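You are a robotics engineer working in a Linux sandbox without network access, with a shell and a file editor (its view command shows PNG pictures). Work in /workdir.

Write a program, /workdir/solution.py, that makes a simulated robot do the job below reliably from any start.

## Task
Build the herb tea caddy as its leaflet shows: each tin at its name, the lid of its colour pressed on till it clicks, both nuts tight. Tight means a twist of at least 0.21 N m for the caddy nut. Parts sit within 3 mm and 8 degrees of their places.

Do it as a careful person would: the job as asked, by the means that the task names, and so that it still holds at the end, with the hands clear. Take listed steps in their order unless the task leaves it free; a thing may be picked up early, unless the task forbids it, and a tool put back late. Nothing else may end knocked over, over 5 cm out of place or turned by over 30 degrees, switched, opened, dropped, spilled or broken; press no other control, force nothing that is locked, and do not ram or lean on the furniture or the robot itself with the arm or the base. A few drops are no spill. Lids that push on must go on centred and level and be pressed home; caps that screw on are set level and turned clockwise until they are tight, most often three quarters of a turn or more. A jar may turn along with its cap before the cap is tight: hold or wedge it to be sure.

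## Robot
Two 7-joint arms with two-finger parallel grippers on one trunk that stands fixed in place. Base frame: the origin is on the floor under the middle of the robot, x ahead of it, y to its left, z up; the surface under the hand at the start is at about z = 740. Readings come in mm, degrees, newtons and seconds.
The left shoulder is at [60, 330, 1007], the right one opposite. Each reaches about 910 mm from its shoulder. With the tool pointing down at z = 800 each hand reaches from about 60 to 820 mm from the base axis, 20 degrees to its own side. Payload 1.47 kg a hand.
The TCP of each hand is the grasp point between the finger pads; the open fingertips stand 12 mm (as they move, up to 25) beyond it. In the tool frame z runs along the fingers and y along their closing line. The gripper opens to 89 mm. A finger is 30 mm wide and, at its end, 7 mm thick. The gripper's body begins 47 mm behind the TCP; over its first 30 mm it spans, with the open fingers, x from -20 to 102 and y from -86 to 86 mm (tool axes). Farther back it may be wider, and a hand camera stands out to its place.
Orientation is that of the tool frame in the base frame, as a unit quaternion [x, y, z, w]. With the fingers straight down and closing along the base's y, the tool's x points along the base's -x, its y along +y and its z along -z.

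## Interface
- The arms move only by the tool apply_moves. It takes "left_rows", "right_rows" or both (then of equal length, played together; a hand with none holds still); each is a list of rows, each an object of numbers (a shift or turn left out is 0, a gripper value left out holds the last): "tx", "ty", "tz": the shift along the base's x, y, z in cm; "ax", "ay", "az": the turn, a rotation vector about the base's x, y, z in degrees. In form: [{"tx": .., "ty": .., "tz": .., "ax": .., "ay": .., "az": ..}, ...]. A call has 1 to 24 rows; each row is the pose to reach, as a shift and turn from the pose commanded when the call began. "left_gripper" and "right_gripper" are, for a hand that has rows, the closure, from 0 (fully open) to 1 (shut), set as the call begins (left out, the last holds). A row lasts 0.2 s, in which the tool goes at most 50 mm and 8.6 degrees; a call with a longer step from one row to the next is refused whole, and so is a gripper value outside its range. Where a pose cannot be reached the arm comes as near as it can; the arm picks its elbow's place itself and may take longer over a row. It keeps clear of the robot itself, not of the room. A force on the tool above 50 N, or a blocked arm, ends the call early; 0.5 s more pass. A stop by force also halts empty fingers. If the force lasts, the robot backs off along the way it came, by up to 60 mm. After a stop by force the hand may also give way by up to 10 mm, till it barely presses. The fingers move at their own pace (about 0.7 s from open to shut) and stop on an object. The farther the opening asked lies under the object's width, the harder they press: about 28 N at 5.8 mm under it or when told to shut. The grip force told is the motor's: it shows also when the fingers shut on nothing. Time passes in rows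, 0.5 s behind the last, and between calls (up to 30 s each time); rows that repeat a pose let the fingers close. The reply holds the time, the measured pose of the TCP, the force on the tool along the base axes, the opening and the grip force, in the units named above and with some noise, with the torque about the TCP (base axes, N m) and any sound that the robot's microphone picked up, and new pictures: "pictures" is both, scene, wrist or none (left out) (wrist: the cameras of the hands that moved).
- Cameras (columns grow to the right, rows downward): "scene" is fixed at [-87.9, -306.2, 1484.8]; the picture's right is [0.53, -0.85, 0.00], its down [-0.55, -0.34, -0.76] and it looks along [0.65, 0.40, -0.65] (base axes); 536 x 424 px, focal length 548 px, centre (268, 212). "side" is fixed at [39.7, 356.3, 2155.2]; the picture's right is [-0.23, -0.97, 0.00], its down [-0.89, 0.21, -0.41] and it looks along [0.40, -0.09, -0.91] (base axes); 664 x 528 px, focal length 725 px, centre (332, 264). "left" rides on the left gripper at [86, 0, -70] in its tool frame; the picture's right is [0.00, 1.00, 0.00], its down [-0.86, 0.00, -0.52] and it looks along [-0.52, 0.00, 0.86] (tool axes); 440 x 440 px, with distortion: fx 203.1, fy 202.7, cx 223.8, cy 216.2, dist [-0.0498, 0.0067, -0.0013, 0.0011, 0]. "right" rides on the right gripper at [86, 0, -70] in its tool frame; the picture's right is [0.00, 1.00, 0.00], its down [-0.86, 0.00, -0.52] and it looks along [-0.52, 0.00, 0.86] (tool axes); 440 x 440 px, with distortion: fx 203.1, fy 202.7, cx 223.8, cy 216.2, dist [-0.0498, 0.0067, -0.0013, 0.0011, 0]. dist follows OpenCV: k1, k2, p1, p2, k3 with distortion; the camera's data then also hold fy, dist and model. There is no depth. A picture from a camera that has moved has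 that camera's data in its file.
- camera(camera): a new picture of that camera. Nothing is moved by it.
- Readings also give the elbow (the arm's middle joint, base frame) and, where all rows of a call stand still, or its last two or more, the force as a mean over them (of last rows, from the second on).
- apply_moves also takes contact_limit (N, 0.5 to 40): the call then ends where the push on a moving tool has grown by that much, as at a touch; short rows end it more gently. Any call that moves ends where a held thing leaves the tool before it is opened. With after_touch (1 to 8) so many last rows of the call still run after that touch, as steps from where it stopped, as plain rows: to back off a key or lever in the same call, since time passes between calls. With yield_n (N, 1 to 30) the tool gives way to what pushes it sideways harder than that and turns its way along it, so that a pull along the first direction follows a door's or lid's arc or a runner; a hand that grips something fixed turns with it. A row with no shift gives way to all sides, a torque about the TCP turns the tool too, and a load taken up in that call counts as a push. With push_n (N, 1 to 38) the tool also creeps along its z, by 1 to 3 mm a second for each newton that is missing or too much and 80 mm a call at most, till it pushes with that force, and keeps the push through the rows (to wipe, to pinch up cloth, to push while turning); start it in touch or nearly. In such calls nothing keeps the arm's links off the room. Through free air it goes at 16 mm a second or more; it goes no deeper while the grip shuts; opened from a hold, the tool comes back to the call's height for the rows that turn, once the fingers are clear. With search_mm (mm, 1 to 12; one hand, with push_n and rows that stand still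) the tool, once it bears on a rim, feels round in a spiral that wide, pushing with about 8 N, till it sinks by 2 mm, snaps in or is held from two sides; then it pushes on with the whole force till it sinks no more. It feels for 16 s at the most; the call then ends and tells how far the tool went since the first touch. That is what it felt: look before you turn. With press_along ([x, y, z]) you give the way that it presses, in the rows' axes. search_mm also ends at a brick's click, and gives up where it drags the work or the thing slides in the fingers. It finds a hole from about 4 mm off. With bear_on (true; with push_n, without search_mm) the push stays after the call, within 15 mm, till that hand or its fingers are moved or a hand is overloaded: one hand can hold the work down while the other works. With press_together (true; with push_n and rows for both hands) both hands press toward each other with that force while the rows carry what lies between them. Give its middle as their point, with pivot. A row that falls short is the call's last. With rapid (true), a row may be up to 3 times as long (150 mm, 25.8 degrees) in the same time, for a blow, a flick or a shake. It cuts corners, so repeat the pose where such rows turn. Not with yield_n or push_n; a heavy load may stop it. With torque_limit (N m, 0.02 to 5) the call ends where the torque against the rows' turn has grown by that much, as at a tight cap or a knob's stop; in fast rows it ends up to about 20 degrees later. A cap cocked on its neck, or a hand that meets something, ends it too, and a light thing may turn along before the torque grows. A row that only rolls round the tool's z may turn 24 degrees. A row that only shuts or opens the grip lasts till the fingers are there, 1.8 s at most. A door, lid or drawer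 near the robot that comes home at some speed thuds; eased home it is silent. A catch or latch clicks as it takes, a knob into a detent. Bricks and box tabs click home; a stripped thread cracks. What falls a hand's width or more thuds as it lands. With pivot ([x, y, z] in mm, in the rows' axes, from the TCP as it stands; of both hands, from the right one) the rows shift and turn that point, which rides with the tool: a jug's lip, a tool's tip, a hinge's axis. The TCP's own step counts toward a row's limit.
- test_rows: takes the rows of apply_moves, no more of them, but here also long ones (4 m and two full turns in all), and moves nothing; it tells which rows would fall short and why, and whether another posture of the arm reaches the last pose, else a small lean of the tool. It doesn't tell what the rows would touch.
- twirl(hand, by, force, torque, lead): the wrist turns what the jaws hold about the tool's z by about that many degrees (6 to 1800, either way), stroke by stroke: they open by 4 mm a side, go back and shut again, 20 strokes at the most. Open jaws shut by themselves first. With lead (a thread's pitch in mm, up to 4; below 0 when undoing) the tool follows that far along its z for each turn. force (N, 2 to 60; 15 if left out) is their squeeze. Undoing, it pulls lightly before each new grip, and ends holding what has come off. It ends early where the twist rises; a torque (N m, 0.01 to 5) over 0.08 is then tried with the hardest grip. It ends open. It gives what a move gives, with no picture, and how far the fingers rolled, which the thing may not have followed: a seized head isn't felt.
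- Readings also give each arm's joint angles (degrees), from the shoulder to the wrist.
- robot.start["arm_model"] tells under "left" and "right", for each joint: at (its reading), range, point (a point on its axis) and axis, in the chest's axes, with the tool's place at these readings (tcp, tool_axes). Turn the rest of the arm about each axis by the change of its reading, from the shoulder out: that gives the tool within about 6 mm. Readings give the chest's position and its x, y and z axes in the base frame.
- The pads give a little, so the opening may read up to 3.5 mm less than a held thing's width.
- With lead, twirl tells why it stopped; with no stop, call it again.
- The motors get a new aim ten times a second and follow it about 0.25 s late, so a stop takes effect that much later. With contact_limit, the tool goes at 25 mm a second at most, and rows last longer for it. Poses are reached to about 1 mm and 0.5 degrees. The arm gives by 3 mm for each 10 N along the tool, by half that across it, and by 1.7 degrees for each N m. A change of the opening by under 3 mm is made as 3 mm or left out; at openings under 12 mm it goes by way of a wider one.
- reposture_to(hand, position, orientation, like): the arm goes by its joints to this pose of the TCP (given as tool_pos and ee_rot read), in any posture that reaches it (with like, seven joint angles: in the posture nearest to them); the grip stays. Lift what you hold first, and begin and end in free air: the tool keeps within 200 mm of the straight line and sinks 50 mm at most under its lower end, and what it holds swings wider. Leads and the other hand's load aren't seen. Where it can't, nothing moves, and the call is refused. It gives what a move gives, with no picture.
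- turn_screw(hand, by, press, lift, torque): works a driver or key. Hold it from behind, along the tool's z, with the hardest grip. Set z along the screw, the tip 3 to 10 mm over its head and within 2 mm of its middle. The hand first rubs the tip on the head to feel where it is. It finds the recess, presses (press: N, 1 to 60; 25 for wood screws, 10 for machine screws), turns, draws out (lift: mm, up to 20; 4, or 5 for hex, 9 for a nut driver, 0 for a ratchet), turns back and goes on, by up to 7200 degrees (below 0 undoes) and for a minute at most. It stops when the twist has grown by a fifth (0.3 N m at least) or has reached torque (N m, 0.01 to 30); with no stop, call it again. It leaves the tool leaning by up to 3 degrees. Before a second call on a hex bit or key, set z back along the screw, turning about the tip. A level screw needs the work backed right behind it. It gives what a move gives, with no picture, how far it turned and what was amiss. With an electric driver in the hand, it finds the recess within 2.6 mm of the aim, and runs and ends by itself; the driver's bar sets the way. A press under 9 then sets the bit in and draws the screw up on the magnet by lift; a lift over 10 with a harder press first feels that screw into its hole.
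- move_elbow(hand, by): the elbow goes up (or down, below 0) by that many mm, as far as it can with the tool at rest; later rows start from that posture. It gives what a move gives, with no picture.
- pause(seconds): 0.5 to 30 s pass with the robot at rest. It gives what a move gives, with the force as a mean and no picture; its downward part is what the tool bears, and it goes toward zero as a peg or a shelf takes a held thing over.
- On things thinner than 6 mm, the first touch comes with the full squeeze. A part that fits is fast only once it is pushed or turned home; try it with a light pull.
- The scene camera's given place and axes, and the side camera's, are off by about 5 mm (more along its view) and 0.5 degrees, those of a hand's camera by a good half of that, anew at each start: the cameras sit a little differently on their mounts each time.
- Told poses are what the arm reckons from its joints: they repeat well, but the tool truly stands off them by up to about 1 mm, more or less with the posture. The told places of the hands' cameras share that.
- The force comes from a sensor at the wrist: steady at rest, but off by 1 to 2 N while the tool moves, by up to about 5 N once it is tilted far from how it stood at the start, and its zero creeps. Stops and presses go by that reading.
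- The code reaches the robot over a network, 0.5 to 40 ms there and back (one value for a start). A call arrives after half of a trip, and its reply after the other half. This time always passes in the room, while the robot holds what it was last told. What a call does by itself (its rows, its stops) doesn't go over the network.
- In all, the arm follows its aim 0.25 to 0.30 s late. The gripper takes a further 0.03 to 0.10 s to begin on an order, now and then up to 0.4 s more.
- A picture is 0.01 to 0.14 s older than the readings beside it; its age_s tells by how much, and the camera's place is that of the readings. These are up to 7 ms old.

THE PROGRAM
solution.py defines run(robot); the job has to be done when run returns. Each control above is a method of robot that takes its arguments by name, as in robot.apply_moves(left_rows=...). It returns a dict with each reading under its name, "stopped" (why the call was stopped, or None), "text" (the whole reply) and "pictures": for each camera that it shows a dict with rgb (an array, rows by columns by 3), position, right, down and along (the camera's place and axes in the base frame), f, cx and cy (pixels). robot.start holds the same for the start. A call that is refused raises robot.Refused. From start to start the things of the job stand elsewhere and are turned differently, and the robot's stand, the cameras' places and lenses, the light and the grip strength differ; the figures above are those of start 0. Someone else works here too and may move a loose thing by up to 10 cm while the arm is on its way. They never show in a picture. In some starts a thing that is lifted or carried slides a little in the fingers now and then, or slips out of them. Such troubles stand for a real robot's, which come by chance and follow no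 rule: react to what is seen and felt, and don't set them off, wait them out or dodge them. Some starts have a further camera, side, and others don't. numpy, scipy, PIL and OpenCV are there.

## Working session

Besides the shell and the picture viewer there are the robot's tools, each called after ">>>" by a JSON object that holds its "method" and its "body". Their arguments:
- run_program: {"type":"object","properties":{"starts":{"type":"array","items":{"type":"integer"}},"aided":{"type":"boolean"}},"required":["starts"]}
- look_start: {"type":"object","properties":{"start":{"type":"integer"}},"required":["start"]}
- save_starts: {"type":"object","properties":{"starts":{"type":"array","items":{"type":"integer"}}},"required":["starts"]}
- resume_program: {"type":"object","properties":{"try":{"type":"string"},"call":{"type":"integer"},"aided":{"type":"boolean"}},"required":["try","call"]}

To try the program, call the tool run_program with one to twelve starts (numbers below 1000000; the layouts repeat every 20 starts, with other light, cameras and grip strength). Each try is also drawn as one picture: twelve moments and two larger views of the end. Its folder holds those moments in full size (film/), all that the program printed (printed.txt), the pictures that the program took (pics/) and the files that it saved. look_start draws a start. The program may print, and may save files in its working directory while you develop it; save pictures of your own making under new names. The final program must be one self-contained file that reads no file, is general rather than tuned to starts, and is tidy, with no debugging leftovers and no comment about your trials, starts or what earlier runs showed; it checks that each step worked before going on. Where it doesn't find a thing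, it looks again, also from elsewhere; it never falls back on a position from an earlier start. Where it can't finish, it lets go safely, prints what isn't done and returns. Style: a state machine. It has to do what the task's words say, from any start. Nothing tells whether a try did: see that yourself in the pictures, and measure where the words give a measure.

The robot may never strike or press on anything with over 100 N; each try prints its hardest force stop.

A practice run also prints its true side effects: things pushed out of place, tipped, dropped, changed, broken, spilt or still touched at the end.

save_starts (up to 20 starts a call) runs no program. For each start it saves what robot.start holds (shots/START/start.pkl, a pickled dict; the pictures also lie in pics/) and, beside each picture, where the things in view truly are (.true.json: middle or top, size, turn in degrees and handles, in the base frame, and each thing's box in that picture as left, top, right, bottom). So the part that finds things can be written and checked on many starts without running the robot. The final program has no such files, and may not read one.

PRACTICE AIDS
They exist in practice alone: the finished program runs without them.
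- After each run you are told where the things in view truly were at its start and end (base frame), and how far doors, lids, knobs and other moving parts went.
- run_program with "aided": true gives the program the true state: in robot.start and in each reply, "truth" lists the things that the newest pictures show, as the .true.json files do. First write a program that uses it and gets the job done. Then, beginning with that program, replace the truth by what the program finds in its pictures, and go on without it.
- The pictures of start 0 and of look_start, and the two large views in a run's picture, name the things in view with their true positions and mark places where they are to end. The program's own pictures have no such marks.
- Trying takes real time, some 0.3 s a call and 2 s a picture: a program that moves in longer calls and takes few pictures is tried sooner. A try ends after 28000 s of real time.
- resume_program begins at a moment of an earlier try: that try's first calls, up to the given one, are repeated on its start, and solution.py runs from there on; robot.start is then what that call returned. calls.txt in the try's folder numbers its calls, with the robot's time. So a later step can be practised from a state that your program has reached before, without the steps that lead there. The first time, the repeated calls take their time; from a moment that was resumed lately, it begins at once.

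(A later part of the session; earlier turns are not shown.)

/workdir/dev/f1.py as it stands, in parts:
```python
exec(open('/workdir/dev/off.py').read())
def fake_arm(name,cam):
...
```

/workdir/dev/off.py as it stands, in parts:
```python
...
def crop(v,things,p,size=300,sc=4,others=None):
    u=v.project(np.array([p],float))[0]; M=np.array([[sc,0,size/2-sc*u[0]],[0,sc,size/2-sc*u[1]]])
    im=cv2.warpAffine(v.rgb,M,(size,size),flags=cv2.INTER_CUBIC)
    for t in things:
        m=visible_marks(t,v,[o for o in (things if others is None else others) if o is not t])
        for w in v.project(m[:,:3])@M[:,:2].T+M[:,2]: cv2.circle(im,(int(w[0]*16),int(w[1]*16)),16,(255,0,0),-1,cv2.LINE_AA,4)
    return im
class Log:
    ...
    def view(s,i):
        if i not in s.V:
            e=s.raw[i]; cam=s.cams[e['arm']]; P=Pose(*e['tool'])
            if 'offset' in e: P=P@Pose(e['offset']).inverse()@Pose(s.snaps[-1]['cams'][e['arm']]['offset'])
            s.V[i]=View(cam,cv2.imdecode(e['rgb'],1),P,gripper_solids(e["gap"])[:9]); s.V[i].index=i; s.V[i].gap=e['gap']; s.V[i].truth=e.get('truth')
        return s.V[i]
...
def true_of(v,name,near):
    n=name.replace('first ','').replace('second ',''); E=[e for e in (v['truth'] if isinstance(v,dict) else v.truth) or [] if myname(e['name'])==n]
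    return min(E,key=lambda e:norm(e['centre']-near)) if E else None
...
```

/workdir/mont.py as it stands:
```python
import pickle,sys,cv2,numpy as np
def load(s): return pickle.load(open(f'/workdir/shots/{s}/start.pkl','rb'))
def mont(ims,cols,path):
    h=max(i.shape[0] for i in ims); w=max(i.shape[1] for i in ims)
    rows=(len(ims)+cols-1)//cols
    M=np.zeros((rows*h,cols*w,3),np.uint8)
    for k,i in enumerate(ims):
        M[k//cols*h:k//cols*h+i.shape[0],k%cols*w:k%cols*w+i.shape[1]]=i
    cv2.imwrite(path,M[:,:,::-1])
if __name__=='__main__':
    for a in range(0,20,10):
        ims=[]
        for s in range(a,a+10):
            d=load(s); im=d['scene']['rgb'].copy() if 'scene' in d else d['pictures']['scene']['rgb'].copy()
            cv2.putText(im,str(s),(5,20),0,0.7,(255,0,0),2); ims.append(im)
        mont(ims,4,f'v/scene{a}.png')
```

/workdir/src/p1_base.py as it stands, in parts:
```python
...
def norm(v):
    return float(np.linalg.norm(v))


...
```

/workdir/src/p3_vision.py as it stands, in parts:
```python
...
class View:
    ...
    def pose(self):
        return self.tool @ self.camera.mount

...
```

View /tmp/a.png

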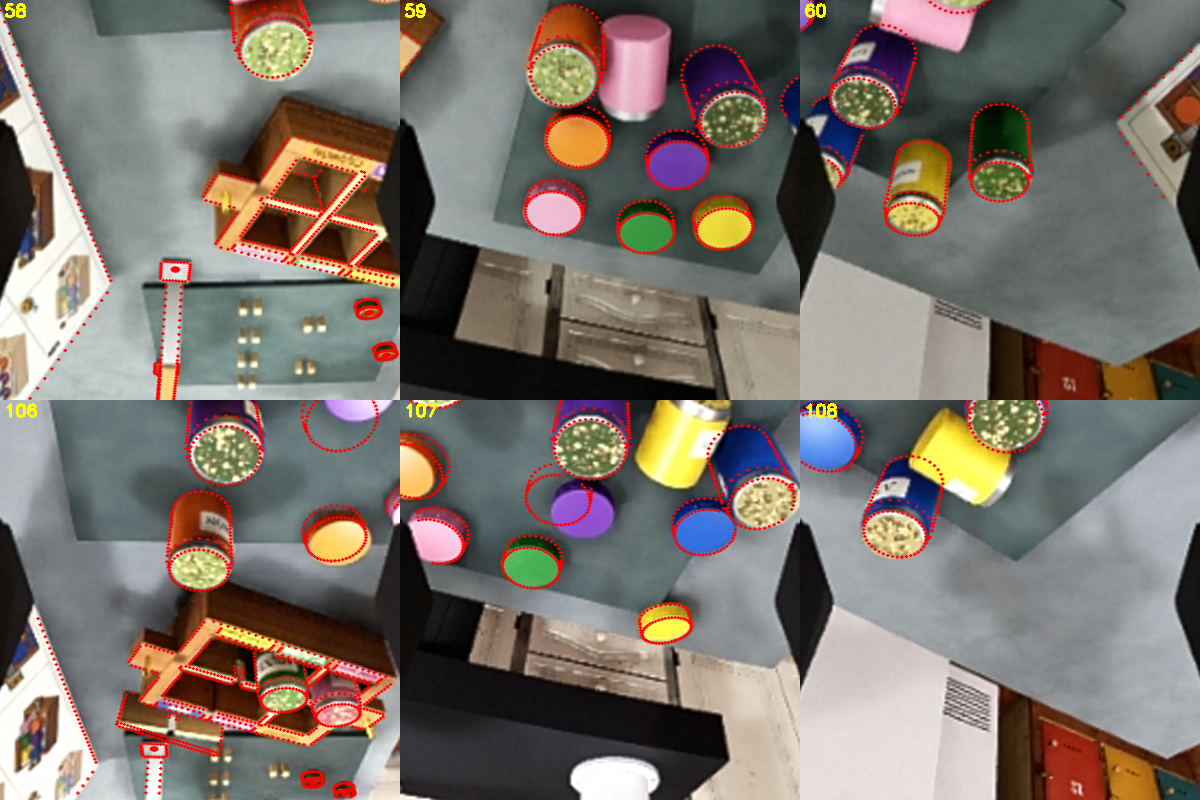

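```bash
cd /workdir; F='grep -v ^#\|true.box\|refit.box\|^second.nut\|^first.nut\|CHOOSE\|CARRY\|RECOVER'; W=150 ./lg 032_start69 'DROPPING first nut' 600 | $F | head -70
```

```text
DROPPING first nut [557.6 273.5 863.0|-165.1/30.4]
!!TROUBLE dropped
SEARCH: first nut  (t 2550)
find first nut e0.84 c0.97 [629.3 199.6 753.5|0.1/4.1] 2s
LOCATE: first nut  (t 2563)
plan first nut left tool [629.2 200.7 767.8|75.0/4.1] tw268 slack141 pitch0 gap47 spot None 0.3s
refit first nut v349(5) ok e0.86 c0.89 d[ 0.   0.  -0.3] r[ 2.8  0.8 -0.1] -> [629.3 199.7 753.2|0.0/1.4]
refit first nut v349(1) ok e0.85 c0.88 d[ 0.1  0.8 -0. ] r[ 0.  0. -0.] -> [629.5 200.4 754.2|0.0/1.4]
flip? first nut as is e0.78 c0.68 flipped e0.77 c0.71 
PICK: first nut  (t 2574)
refit first nut v350(6) ok e0.83 c0.75 d[-0.1 -0.8 -0.9] r[ 0.7  0.1 -0. ] -> [629.4 199.7 753.3|0.0/0.8]
refit first nut v350(1) ok e0.79 c0.75 d[ 0.3  0.6 -0. ] r[ 0.  0. -0.] -> [629.7 200.3 754.1|0.0/0.8]
AIM: first nut  (t 2582)
!!TROUBLE the left arm fell short
SET_ASIDE: first nut  (t 2589)
AIM: first nut  (t 2589)
!!TROUBLE reposture_to was refused: it found no way there; nothing moved
AIM: first nut  (t 2591)
refit first nut v351(1) ok e0.78 c0.63 d[-0.   0.   0.4] r[-0. -0.  0.] -> [698.6 48.2 841.6|156.1/0.3]
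INSERT: first nut  (t 2602)
START_NUT: first nut  (t 2606)
TIGHTEN: first nut  (t 2608)
RELEASE: first nut  (t 2765)
VERIFY: first nut  (t 2768)
refit first nut v352(1) ok e0.77 c0.59 d[ 0.  -0.2  0. ] r[-0.  0. -0.] -> [699.8 48.3 810.1|156.7/0.1]
LOCATE: second nut  (t 2770)
plan second nut left tool [486.4 428.9 775.0|30.0/0.1] tw197 slack282 pitch0 gap47 spot None 0.1s
refit second nut v353(15) ok e0.86 c0.85 d[ 0.1 -0.2  0.3] r[0.1 0.1 0. ] -> [486.5 428.7 760.9|0.0/0.3]
refit second nut v353(1) ok e0.88 c0.83 d[ 1.1  0.5 -0. ] r[-0.  0.  0.] -> [487.6 429.2 763.0|0.0/0.3]
PICK: second nut  (t 2773)
refit second nut v354(16) ok e0.69 c0.78 d[-1.2 -0.6 -1.7] r[0.  0.1 0. ] -> [486.4 428.6 761.3|0.0/0.4]
refit second nut v354(1) ok e0.76 c0.75 d[ 1.1  0.5 -0. ] r[ 0. -0. -0.] -> [487.6 429.0 763.1|0.0/0.4]
DROPPING second nut [545.5 344.5 863.7|-156.7/38.6]
!!TROUBLE dropped
SEARCH: second nut  (t 2785)
find second nut e0.78 c0.94 [544.5 306.8 757.8|-0.3/2.0] 1s
LOCATE: second nut  (t 2799)
plan second nut left tool [545.7 308.8 774.2|59.8/6.0] tw242 slack220 pitch8 gap47 spot [688.0 200.5 754.0|180.0/0.0] 1.0s
refit second nut v358(4) ok e0.78 c0.89 d[-0.1 -0.2 -0. ] r[-4.   1.4  0. ] -> [544.4 306.6 757.8|-0.2/2.1]
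refit second nut v358(1) ok e0.74 c0.85 d[ 1.9  3.2 -0. ] r[-0. -0.  0.] -> [546.3 309.8 763.3|-0.2/2.1]
flip? second nut as is e0.74 c0.85 flipped e0.78 c0.87 
plan second nut left tool [546.5 310.3 777.7|-15.2/2.1] tw167 slack231 pitch0 gap47 spot None 0.0s
refit second nut v359(1) ok e0.77 c0.81 d[ 1.7 -3.8 -0. ] r[-0. -0.  0.] -> [548.0 306.0 763.3|-0.2/2.1]
flip? second nut as is e0.77 c0.81 flipped e0.78 c0.83 
PICK: second nut  (t 2808)
refit second nut v360(1) ok e0.48 c0.73 d[ 1.  -1.3 -0. ] r[ 0.  0. -0.] -> [549.0 304.6 763.3|-0.2/2.1]
AIM: second nut  (t 2816)
refit second nut v361(1) ok e0.57 c0.47 d[-0.   0.  -0.2] r[-0. -0. -0.] -> [473.8 145.9 841.8|156.5/0.3]
INSERT: second nut  (t 2819)
START_NUT: second nut  (t 2828)
TIGHTEN: second nut  (t 2830)
!!TROUBLE it is not on its stud
LOCATE: second nut  (t 2836)
plan second nut left tool [478.4 144.3 824.1|-23.5/0.1] tw180 slack257 pitch0 gap47 spot None 0.0s
refit second nut v362(1) ok e0.62 c0.40 d[ 0.8 -3.4  0. ] r[-0.  0. -0.] -> [479.2 140.8 809.7|156.5/0.1]
flip? second nut as is e0.62 c0.40 flipped e0.72 c0.31 
PICK: second nut  (t 2838)
refit second nut v363(1) ok e0.44 c0.47 d[-3.4  5.   0. ] r[-0.  0. -0.] -> [475.8 145.8 809.7|156.5/0.1]
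!!TROUBLE the fingers shut to 17 mm
SEARCH: second nut  (t 2847)
find second nut e0.62 c0.85 [472.2 142.1 799.7|69.0/92.2] 7s
LOCATE: second nut  (t 2859)
!!TROUBLE there is no way to take it
SEARCH: second nut  (t 2868)
find second nut e0.73 c0.67 [473.1 145.2 799.8|0.3/4.8] 5s
LOCATE: second nut  (t 2883)
plan second nut left tool [472.4 146.2 814.1|-59.8/4.8] tw144 slack283 pitch0 gap47 spot None 0.4s
refit second nut v371(5) ok e0.75 c0.34 d[ 0.3  0.1 -0.7] r[ 1.9  1.8 -0. ] -> [473.5 145.3 799.0|0.2/2.2]
refit second nut v371(1) ok e0.73 c0.34 d[-0.3 -0.1  0. ] r[-0.  0. -0.] -> [473.2 145.2 799.0|0.2/2.2]
flip? second nut as is e0.72 c0.37 flipped e0.80 c0.32 
```

```bash
cd /workdir; F='grep -v ^#\|true.box\|refit.box\|^second.nut\|^first.nut\|CHOOSE\|CARRY\|RECOVER'; W=150 ./lg 032_start40 'DROPPING second nut' 600 | $F | head -16; W=150 ./lg 032_start45 'DROPPING second nut' 600 | $F | head -34
```

```text
DROPPING second nut [542.8 423.4 864.8|-177.6/40.7]
!!TROUBLE dropped
SEARCH: second nut  (t 2449)
find second nut e0.84 c0.85 [564.1 410.6 761.7|156.1/90.1] 5s
LOCATE: second nut  (t 2462)
!!TROUBLE there is no way to take it
SEARCH: second nut  (t 2468)
find second nut e0.78 c0.88 [564.1 410.9 761.7|129.5/91.4] 5s
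LOCATE: second nut  (t 2484)
!!TROUBLE there is no way to take it
SEARCH: second nut  (t 2490)
find second nut e0.78 c0.81 [560.1 418.4 761.7|-67.4/90.4] 4s
LOCATE: second nut  (t 2506)
!!TROUBLE there is no way to take it
SEARCH: second nut  (t 2512)
find second nut e0.80 c0.81 [559.9 418.5 762.4|99.0/89.7] 5s
DROPPING second nut [537.0 394.7 863.8|-160.1/30.9]
!!TROUBLE dropped
SEARCH: second nut  (t 2401)
find second nut e0.75 c0.67 [553.0 346.6 753.1|-0.0/13.8] 1s
LOCATE: second nut  (t 2414)
plan second nut left tool [553.2 343.1 771.7|-44.1/8.3] tw134 slack235 pitch16 gap39 spot [681.1 427.4 763.0|180.0/0.0] 1.7s
refit second nut v320(5) ok e0.49 c0.35 d[-0.  -0.  -0.2] r[-4.6  2.4 -1.3] -> [553.0 346.6 752.9|-0.3/13.7]
refit second nut v320(1) ok e0.60 c0.36 d[ 0.2 -1.7 -0. ] r[-0.7  0.6 -0.2] -> [553.2 344.9 755.5|-0.4/13.7]
flip? second nut as is e0.47 c0.51 flipped e0.66 c0.51 FLIPPED
plan second nut left tool [547.6 350.4 776.7|88.1/13.6] tw266 slack273 pitch180 gap36 spot None 0.1s
refit second nut v322(7) ok e0.72 c0.75 d[-0.4  1.  -0.8] r[6.  5.4 0.4] -> [553.6 346.2 741.9|-0.8/174.2]
refit second nut v322(1) ok e0.66 c0.73 d[-0.5  0.  -0. ] r[ 0.1 -0.   0. ] -> [553.2 346.2 741.4|-0.8/174.2]
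flip? second nut as is e0.65 c0.52 flipped e0.67 c0.58 FLIPPED
plan second nut left tool [552.1 341.4 768.6|105.3/13.5] tw283 slack232 pitch16 gap47 spot [691.1 397.4 763.0|180.0/0.0] 2.0s
refit second nut v324(9) ok e0.78 c0.82 d[ 0.7 -0.8 -0.4] r[3.3 3.6 0.2] -> [553.0 346.1 750.2|-0.8/2.2]
refit second nut v324(1) ok e0.75 c0.83 d[-0.4  0.3 -0. ] r[0. 0. 0.] -> [552.6 346.4 754.3|-0.8/2.2]
flip? second nut as is e0.64 c0.60 flipped e0.71 c0.58 
!!TROUBLE it does not show clearly
SEARCH: second nut  (t 2443)
find second nut e0.78 c0.70 [553.2 346.0 751.0|-1.7/4.5] 1s
LOCATE: second nut  (t 2459)
plan second nut left tool [552.1 345.9 765.3|-1.7/4.5] tw176 slack247 pitch0 gap34 spot None 0.3s
refit second nut v329(5) ok e0.55 c0.41 d[-0.2  0.1 -0.3] r[1.1 2.2 0.1] -> [553.0 346.0 750.7|-1.7/2.7]
refit second nut v329(1) ok e0.52 c0.39 d[ 1.8 -0.4 -0. ] r[-0. -0. -0.] -> [554.8 345.7 754.4|-1.7/2.7]
flip? second nut as is e0.38 c0.64 flipped e0.72 c0.65 FLIPPED
plan second nut left tool [551.8 345.5 776.7|88.3/2.6] tw267 slack238 pitch180 gap36 spot None 0.1s
refit second nut v331(7) ok e0.79 c0.94 d[-0.4 -0.3 -0.4] r[-1.5  4.  -0. ] -> [552.7 346.1 741.4|-1.7/178.3]
refit second nut v331(1) ok e0.83 c0.96 d[-0.3 -0.6  0. ] r[ 0.  0. -0.] -> [552.5 345.4 740.4|-1.7/178.3]
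flip? second nut as is e0.69 c0.59 flipped e0.67 c0.65 
plan second nut left tool [553.5 345.5 775.4|88.3/1.7] tw266 slack218 pitch180 gap36 spot None 0.1s
refit second nut v333(9) ok e0.83 c0.90 d[0.2 0.6 0.9] r[-0.1  2.  -0. ] -> [552.6 346.0 741.4|-1.7/176.2]
refit second nut v333(1) ok e0.82 c0.92 d[ 0.2 -0.4 -0. ] r[ 0.1  0.  -0. ] -> [552.8 345.7 740.9|-1.7/176.2]
flip? second nut as is e0.77 c0.57 flipped e0.69 c0.61 
PICK: second nut  (t 2482)
```

```bash
cd /workdir; export OMP_NUM_THREADS=1 OPENBLAS_NUM_THREADS=1; cat > /tmp/f.py <<'E'
exec(open('/workdir/dev/off.py').read())
ims=[]
for run,ids,c in (('032_start69',(345,346,347,348,349,350),(629.4,199.7,750)),('032_start69',(355,356,357,358,359,360),(544.4,306.6,755)),('032_start45',(316,317,318,320,322,333),(553,346,747)),('032_start40',(0,),(560,418,762))):
    L=Log(run)
    if ids==(0,): ids=[i for i,e in sorted(L.raw.items()) if e['state']==('search','second nut')][-9:][:6]; print(ids)
    for i in ids:
        v=L.view(i); d=norm(v.pose.p-c); im=crop(v,[],np.array(c),220,d/36); cv2.putText(im,'%s %d d%d'%(run[-2:],i,d),(4,16),0,0.5,(255,0,0),1); ims.append(im)
mont(ims,6,'/tmp/a.png')
E
python /tmp/f.py
```

```text
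[379, 380, 381, 382, 383, 384]
```

View /tmp/a.png

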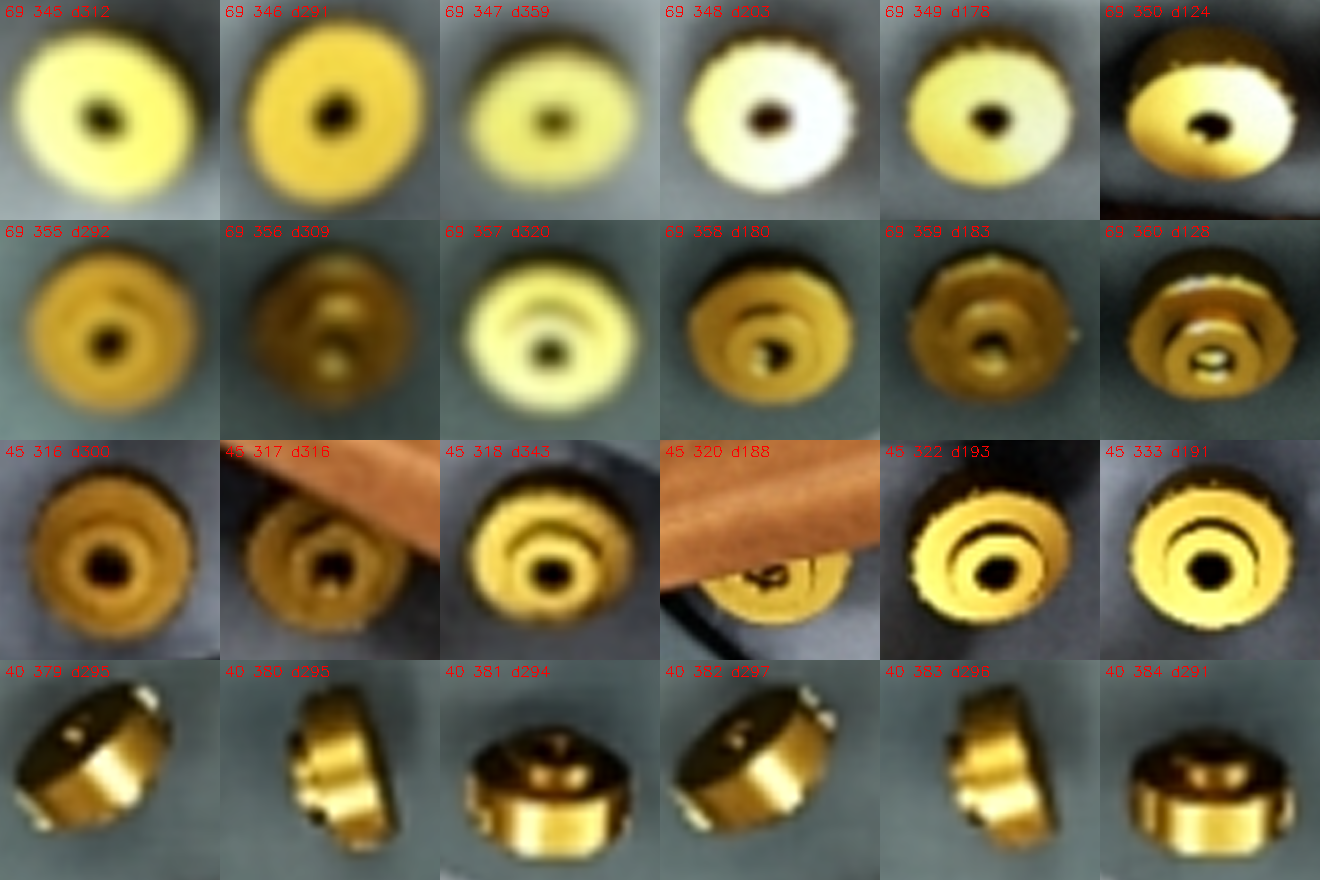

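```bash
cd /workdir; W=150 ./lg 032_start45 'PICK: second nut' 9 2; echo; F='grep -v true.box\|refit.box\|^long.div\|^first.cross\|^second.cross\|CHOOSE\|CARRY\|RECOVER'; W=160 ./lg 032_start40 'DROPPING long' 200 | $F | grep -v '^#[0-9]* . n[0-9]* \({gr[0-9.]*}\)\? *-> [^T]*T[^T]*$' | head -44
```

```text
PICK: second nut  (t 2482)
#1253 l n4  -> [558.1 346.5 816.7|88.5/3.7] F[-0.1, 0.7, 2.9] T0.00 g36.4/0 
#1254 l n11 {cl4} -> [558.0 346.3 816.7|88.6/3.6] F[0.4, 0.7, 1.4] T0.01 g36.4/0 row 2 TOUCH
#1255 l n17 {cl4} -> [558.6 346.5 816.0|88.5/3.7] F[0.6, 0.9, 1.6] T0.00 g36.4/0 row 3 TOUCH
!!TROUBLE the fingers met something on the way down
second nut: the fingers met something on the way down
RECOVER: second nut  (t 2486)
#1256 l n3  -> [561.3 347.0 865.8|88.6/3.6] F[0.5, 0.4, 1.2] T0.00 g36.4/0 
CHOOSE: second nut  (t 2487)

DROPPING long divider [554.2 414.0 885.4|73.7/44.1]
!!TROUBLE dropped
SEARCH: long divider  (t 106)
find long divider e0.86 c0.93 [530.1 426.9 760.5|52.7/83.7] 6s
LOCATE: long divider  (t 120)
plan long divider left tool [543.1 414.0 778.0|52.7/7.6] tw223 slack252 pitch84 gap56 spot None 0.2s
refit long divider v21(5) ok e0.93 c0.94 d[ 0.1 -0.3  0.7] r[0.5 0.6 0.1] -> [530.2 426.6 761.2|52.7/82.9]
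true long divider d[ 0.8 -0.1 -0. ] tilt-1(84) yaw-0.3 
refit long divider v21(1) ok e0.85 c0.95 d[-0.3 -0.1  0. ] r[-0. -0.  0.] -> [529.9 426.5 760.2|52.7/82.9]
true long divider d[ 0.5 -0.2 -1. ] tilt-1(84) yaw-0.3 
flip? long divider as is e0.83 c0.96 flipped e0.70 c0.96 
PICK: long divider  (t 138)
#57 l n11 {cl4} -> [543.5 413.9 777.6|52.7/7.6] F[0.2, -0.8, -0.5] T0.00 g57.0/0 
refit long divider v22(6) ok e0.72 c0.91 d[ 0.4 -0.1  1.7] r[ 0.3  0.  -0. ] -> [530.3 426.4 761.9|52.7/82.7]
true long divider d[ 0.9 -0.4  0.6] tilt-1(84) yaw-0.3 
refit long divider v22(1) ok e0.49 c0.96 d[-0.  -0.3  0. ] r[-0.  -0.   0.3] -> [530.2 426.1 760.6|52.9/82.7]
true long divider d[ 0.9 -0.6 -0.7] tilt-1(84) yaw-0.1 
HOLD_OUT: long divider  (t 146)
refit long divider v23(1) ok e0.77 c0.92 d[ 0.   0.  -0.6] r[-2.2 -0.1  0.1] -> [529.8 426.0 831.9|52.8/84.9]
true long divider d[ 0.4 -0.8  1.2] tilt1(84) yaw-0.2 
LOCATE: long divider  (t 155)
plan long divider right tool [560.5 -4.7 885.4|-0.1/42.6] tw147 slack191 pitch0 gap28 spot None 0.0s
refit long divider v24(1) ok e0.86 c0.55 d[-0.4 -2.3  1.4] r[-0.7 -1.3 -1.1] -> [560.1 -2.4 881.8|178.8/42.0]
true long divider d[ 0.7 -2.2  2.2] tilt-0(42) yaw-1.2 
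PICK: long divider  (t 158)
#67 r n10 {cl4} -> [559.6 -25.5 908.0|-1.2/42.0] F[0.2, 0.0, 0.3] T0.04 g28.2/0 row 5 the force on the tool changed by as much as was asked (hand on the other a
#68 r n12 {cl4} -> [559.4 -24.2 906.5|-1.2/42.0] F[0.3, -0.3, 0.6] T0.04 g28.2/0 row 4 the force on the tool changed by as much as was asked (hand on the other 
!!TROUBLE the fingers met something on the way down
HOLD_OUT: long divider  (t 170)
refit long divider v25(1) ok e0.76 c0.80 d[ 0.  -0.1 -0.1] r[ 0.6 -0.1  0.1] -> [561.0 -0.1 880.3|179.9/42.0]
true long divider d[-0.1  0.1  0.8] tilt0(42) yaw-0.1 
LOCATE: long divider  (t 170)
plan long divider right tool [561.0 -4.7 885.4|179.9/42.0] tw327 slack190 pitch0 gap28 spot None 0.0s
refit long divider v26(1) ok e0.81 c0.60 d[-1.2  0.2 -0.5] r[-0.1 -0.5 -0.2] -> [559.8 0.0 879.8|179.7/42.0]
true long divider d[-0.1  0.2  0.3] tilt-0(42) yaw-0.3 
PICK: long divider  (t 178)
#78 r n11 {cl4} -> [559.8 -25.6 908.4|179.8/41.9] F[0.4, 0.0, 0.3] T0.03 g28.2/0 row 5 the force on the tool changed by as much as was asked (hand on the other 
#79 r n13 {cl4} -> [559.6 -23.5 906.7|179.8/41.9] F[0.6, -0.2, 0.0] T0.04 g28.2/0 row 4 the force on the tool changed by as much as was asked (hand on the other
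!!TROUBLE the fingers met something on the way down
HOLD_OUT: long divider  (t 194)
refit long divider v27(1) ok e0.70 c0.80 d[ 0. -0.  0.] r[-0. -0.  0.] -> [560.0 -0.3 880.1|-179.9/42.2]
true long divider d[-0.1  0.9  0.6] tilt0(42) yaw0.1 
LOCATE: long divider  (t 194)
plan long divider right tool [584.0 -4.9 885.0|0.1/42.2] tw148 slack167 pitch0 gap28 spot None 0.0s
```

```bash
cd /workdir; F='grep -v true.box\|refit.box\|^long.div\|^first.cross\|^second.cross\|CHOOSE\|CARRY\|RECOVER'; W=160 ./lg 032_start45 'DROPPING second cross' 200 | $F | grep -v '^#' | head -36; W=160 ./lg 032_start45 'DROPPING handle' 300 | grep -v '^#\|true.box\|refit.box\|^handle\|CHOOSE\|RECOVER' | head -24
```

```text
DROPPING second cross divider [617.4 360.5 885.9|79.6/29.4]
!!TROUBLE dropped
SEARCH: second cross divider  (t 360)
find second cross divider e0.81 c0.86 [628.3 344.6 749.1|-98.3/95.8] 5s
LOCATE: second cross divider  (t 375)
plan second cross divider left tool [641.1 306.4 767.3|81.7/5.9] tw264 slack141 pitch96 gap56 spot None 0.2s
refit second cross divider v53(5) ok e0.77 c0.85 d[-0.1 -0.4  0.8] r[0.6 4.4 0.5] -> [628.2 344.2 749.9|-98.3/91.3]
true cross divider d[0.3 0.5 0.3] tilt0(91) yaw-0.3 
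refit second cross divider v53(1) ok e0.80 c0.84 d[ 0.  -0.1  0. ] r[ 0.  -0.  -0.1] -> [628.3 344.0 750.0|-98.4/91.3]
true cross divider d[0.3 0.3 0.5] tilt0(91) yaw-0.4 
flip? second cross divider as is e0.74 c0.84 flipped e0.76 c0.84 
plan second cross divider left tool [640.0 299.1 767.5|81.6/5.8] tw265 slack141 pitch91 gap56 spot None 0.1s
refit second cross divider v55(7) ok e0.74 c0.87 d[-0.1  0.1  0.3] r[0.3 2.2 0.3] -> [628.2 344.1 750.3|-98.4/89.1]
true cross divider d[0.2 0.5 0. ] tilt-2(91) yaw-0.4 
refit second cross divider v55(1) ok e0.74 c0.87 d[-0.1  0.1  0. ] r[ 0.  -0.  -0.1] -> [628.0 344.2 750.5|-98.5/89.1]
true cross divider d[0.1 0.5 0.3] tilt-2(91) yaw-0.5 
flip? second cross divider as is e0.69 c0.84 flipped e0.71 c0.87 
PICK: second cross divider  (t 398)
refit second cross divider v56(8) ok e0.62 c0.79 d[ 0.2 -0.2 -0.1] r[-0.   0.1  0.1] -> [628.3 344.0 750.5|-98.4/89.0]
true cross divider d[0.3 0.4 0.1] tilt-2(91) yaw-0.4 
refit second cross divider v56(1) ok e0.71 c0.81 d[ 0.1 -0.2  0. ] r[ 0.  -0.   0.1] -> [628.4 343.7 750.5|-98.3/89.0]
true cross divider d[0.5 0.1 0.2] tilt-2(91) yaw-0.3 
HOLD_OUT: second cross divider  (t 407)
refit second cross divider v57(1) ok e0.75 c0.80 d[ 0.   0.7 -0.4] r[-0.1  0.1 -0.1] -> [628.7 343.7 821.2|-98.2/89.2]
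true cross divider d[ 0.8  0.1 -0.1] tilt-2(91) yaw0.8 
LOCATE: second cross divider  (t 418)
plan second cross divider right tool [562.5 -8.8 889.2|0.1/47.5] tw141 slack150 pitch0 gap28 spot None 0.0s
refit second cross divider v58(1) ok e0.81 c0.63 d[-0.1 -1.7  0.6] r[-1.3 -1.7 -1.2] -> [560.0 -1.4 881.2|-1.4/45.9]
true cross divider d[ 1.3 -0.6 -0.5] tilt-87(133) yaw-1.4 MISS
PICK: second cross divider  (t 422)
refit second cross divider v59(1) ok e0.75 c0.34 d[ 0.6 -1.4  0.9] r[-0.2 -0.5 -0.1] -> [560.6 -2.8 882.1|-1.6/45.5]
true cross divider d[ 1.  -2.   0.3] tilt-87(133) yaw-1.6 MISS
TAKE_OVER: second cross divider  (t 428)
SET_ASIDE: second cross divider  (t 439)
AIM: second cross divider  (t 439)
refit second cross divider v60(1) ok e0.72 c0.90 d[-0.1  0.3 -0.1] r[ 0. -0.  0.] -> [481.5 78.0 846.1|-0.3/0.1]
DROPPING handle [658.0 398.0 932.3|73.0/49.4]
!!TROUBLE dropped
SEARCH: handle  (t 1851)
find handle NONE 12s
find handle e0.36 c1.00 [330.7 -355.1 795.3|-92.0/82.0] 18s
LOCATE: handle  (t 1906)
plan handle right tool [336.0 -402.6 807.5|-92.0/4.2] tw103 slack425 pitch82 gap34 spot None 0.0s
refit handle v252(16) ok e0.29 c0.97 d[-0.4  0.4 -3.9] r[ 0.5 -0.3  0.4] -> [330.4 -354.7 791.5|-91.5/82.3]
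refit handle v252(1) ok e0.33 c1.00 d[-12.  -1.  -0.] r[-0.   0.   1.5] -> [318.3 -355.7 791.5|-90.1/82.3]
flip? handle as is e0.33 c1.00 flipped e0.43 c0.11 
plan handle right tool [325.2 -403.1 803.3|-90.1/4.7] tw105 slack434 pitch82 gap34 spot None 0.0s
refit handle v253(1) ok e0.31 c1.00 d[-5.7 -0.2  0. ] r[-0.   0.  -0.4] -> [312.7 -355.9 791.5|-90.5/82.3]
flip? handle as is e0.31 c1.00 flipped e0.36 c0.15 
plan handle right tool [319.2 -403.4 803.3|-90.5/4.7] tw105 slack440 pitch82 gap34 spot None 0.0s
refit handle v254(1) ok e0.38 c1.00 d[-5.7 -0.3 -0. ] r[ 0.   0.  -1.2] -> [307.0 -356.2 791.5|-91.7/82.3]
flip? handle as is e0.38 c1.00 flipped e0.49 c0.17 
!!TROUBLE it does not show clearly
SEARCH: handle  (t 1938)
find handle NONE 9s
find handle e0.43 c1.00 [919.6 832.1 770.7|172.7/103.7] 5s
LOCATE: handle  (t 1981)
!!TROUBLE there is no way to take it
SEARCH: handle  (t 1988)
find handle NONE 12s
```

```bash
cd /workdir; export OMP_NUM_THREADS=1 OPENBLAS_NUM_THREADS=1; W=160 ./lg 032_start69 'DROPPING handle' 300 | grep -v '^#\|true.box\|refit.box\|^handle\|CHOOSE\|RECOVER' | head -30; cat > /tmp/f.py <<'E'
exec(open('/workdir/dev/off.py').read())
ims=[]
for run in ('032_start69','032_start45'):
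    L=Log(run); ids=[i for i,e in sorted(L.raw.items()) if e['state']==('search','handle')][:3]; print(ids)
    for i in ids:
        v=L.view(i); ims.append(v.rgb); print(true_of(v,'handle',np.zeros(3)))
mont(ims,3,'/tmp/a.png')
E
python /tmp/f.py
```

```text
DROPPING handle [759.9 339.8 928.6|87.3/40.2]
!!TROUBLE dropped
SEARCH: handle  (t 2306)
find handle e0.70 c0.74 [886.5 354.5 746.5|85.5/93.3] 3s
LOCATE: handle  (t 2321)
!!TROUBLE there is no way to take it
SEARCH: handle  (t 2325)
find handle e0.67 c0.77 [884.7 349.3 744.5|85.2/98.4] 2s
LOCATE: handle  (t 2341)
!!TROUBLE there is no way to take it
SEARCH: handle  (t 2344)
find handle NONE 7s
find handle e0.38 c0.74 [388.4 93.7 816.0|-159.2/93.6] 22s
LOCATE: handle  (t 2393)
plan handle right tool [436.1 104.4 826.3|20.8/8.6] tw152 slack107 pitch94 gap34 spot None 0.0s
refit handle v326(16) FAIL e0.09 c0.14 d[0. 0. 0.] r[0. 0. 0.] -> [388.4 93.7 816.0|-159.2/93.6]
true handle d[-441.7 -303.4   65.6] tilt-1(95) yaw-64.2 MISS
refit handle v326(1) ok e0.34 c0.16 d[ 5. -2.  0.] r[-0.  -0.   2.6] -> [393.4 91.7 816.0|-156.6/93.6]
true handle d[-435.  -304.7   65.6] tilt-1(95) yaw-61.6 MISS
flip? handle as is e0.34 c0.16 flipped e0.29 c0.43 FLIPPED
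plan handle right tool [468.0 41.3 832.5|23.8/8.5] tw161 slack126 pitch86 gap34 spot None 0.0s
refit handle v327(1) ok e0.33 c0.36 d[7.9 0.9 0. ] r[ 0. -0.  0.] -> [434.6 16.4 822.9|-156.2/86.4]
true handle d[-427.3 -305.4   67.3] tilt-9(95) yaw-61.2 MISS
flip? handle as is e0.33 c0.36 flipped e0.19 c0.53 
plan handle right tool [475.9 42.2 832.5|23.8/8.5] tw162 slack120 pitch86 gap34 spot None 0.0s
refit handle v328(1) ok e0.36 c0.35 d[-8.9 -0.5 -0. ] r[ 0.  -0.  -1.8] -> [425.7 15.9 822.9|-158.0/86.4]
true handle d[-435.  -305.3   67.3] tilt-9(95) yaw-63.0 MISS
flip? handle as is e0.36 c0.35 flipped e0.29 c0.45 
!!TROUBLE it does not show clearly
SEARCH: handle  (t 2432)
[305, 306, 307]
{'name': 'caddy handle', 'centre': [845.0, 359.0, 753.0], 'size': [272.0, 32.0, 82.0], 'yaw': -95.0, 'tilt': 95, 'foot_top_z': [733.0, 772.0]}
{'name': 'caddy handle', 'centre': [845.0, 359.0, 753.0], 'size': [272.0, 32.0, 82.0], 'yaw': -95.0, 'tilt': 95, 'foot_top_z': [733.0, 772.0]}
{'name': 'caddy handle', 'centre': [845.0, 359.0, 753.0], 'size': [272.0, 32.0, 82.0], 'yaw': -95.0, 'tilt': 95, 'foot_top_z': [733.0, 772.0]}
[237, 238, 239]
None
None
None
```

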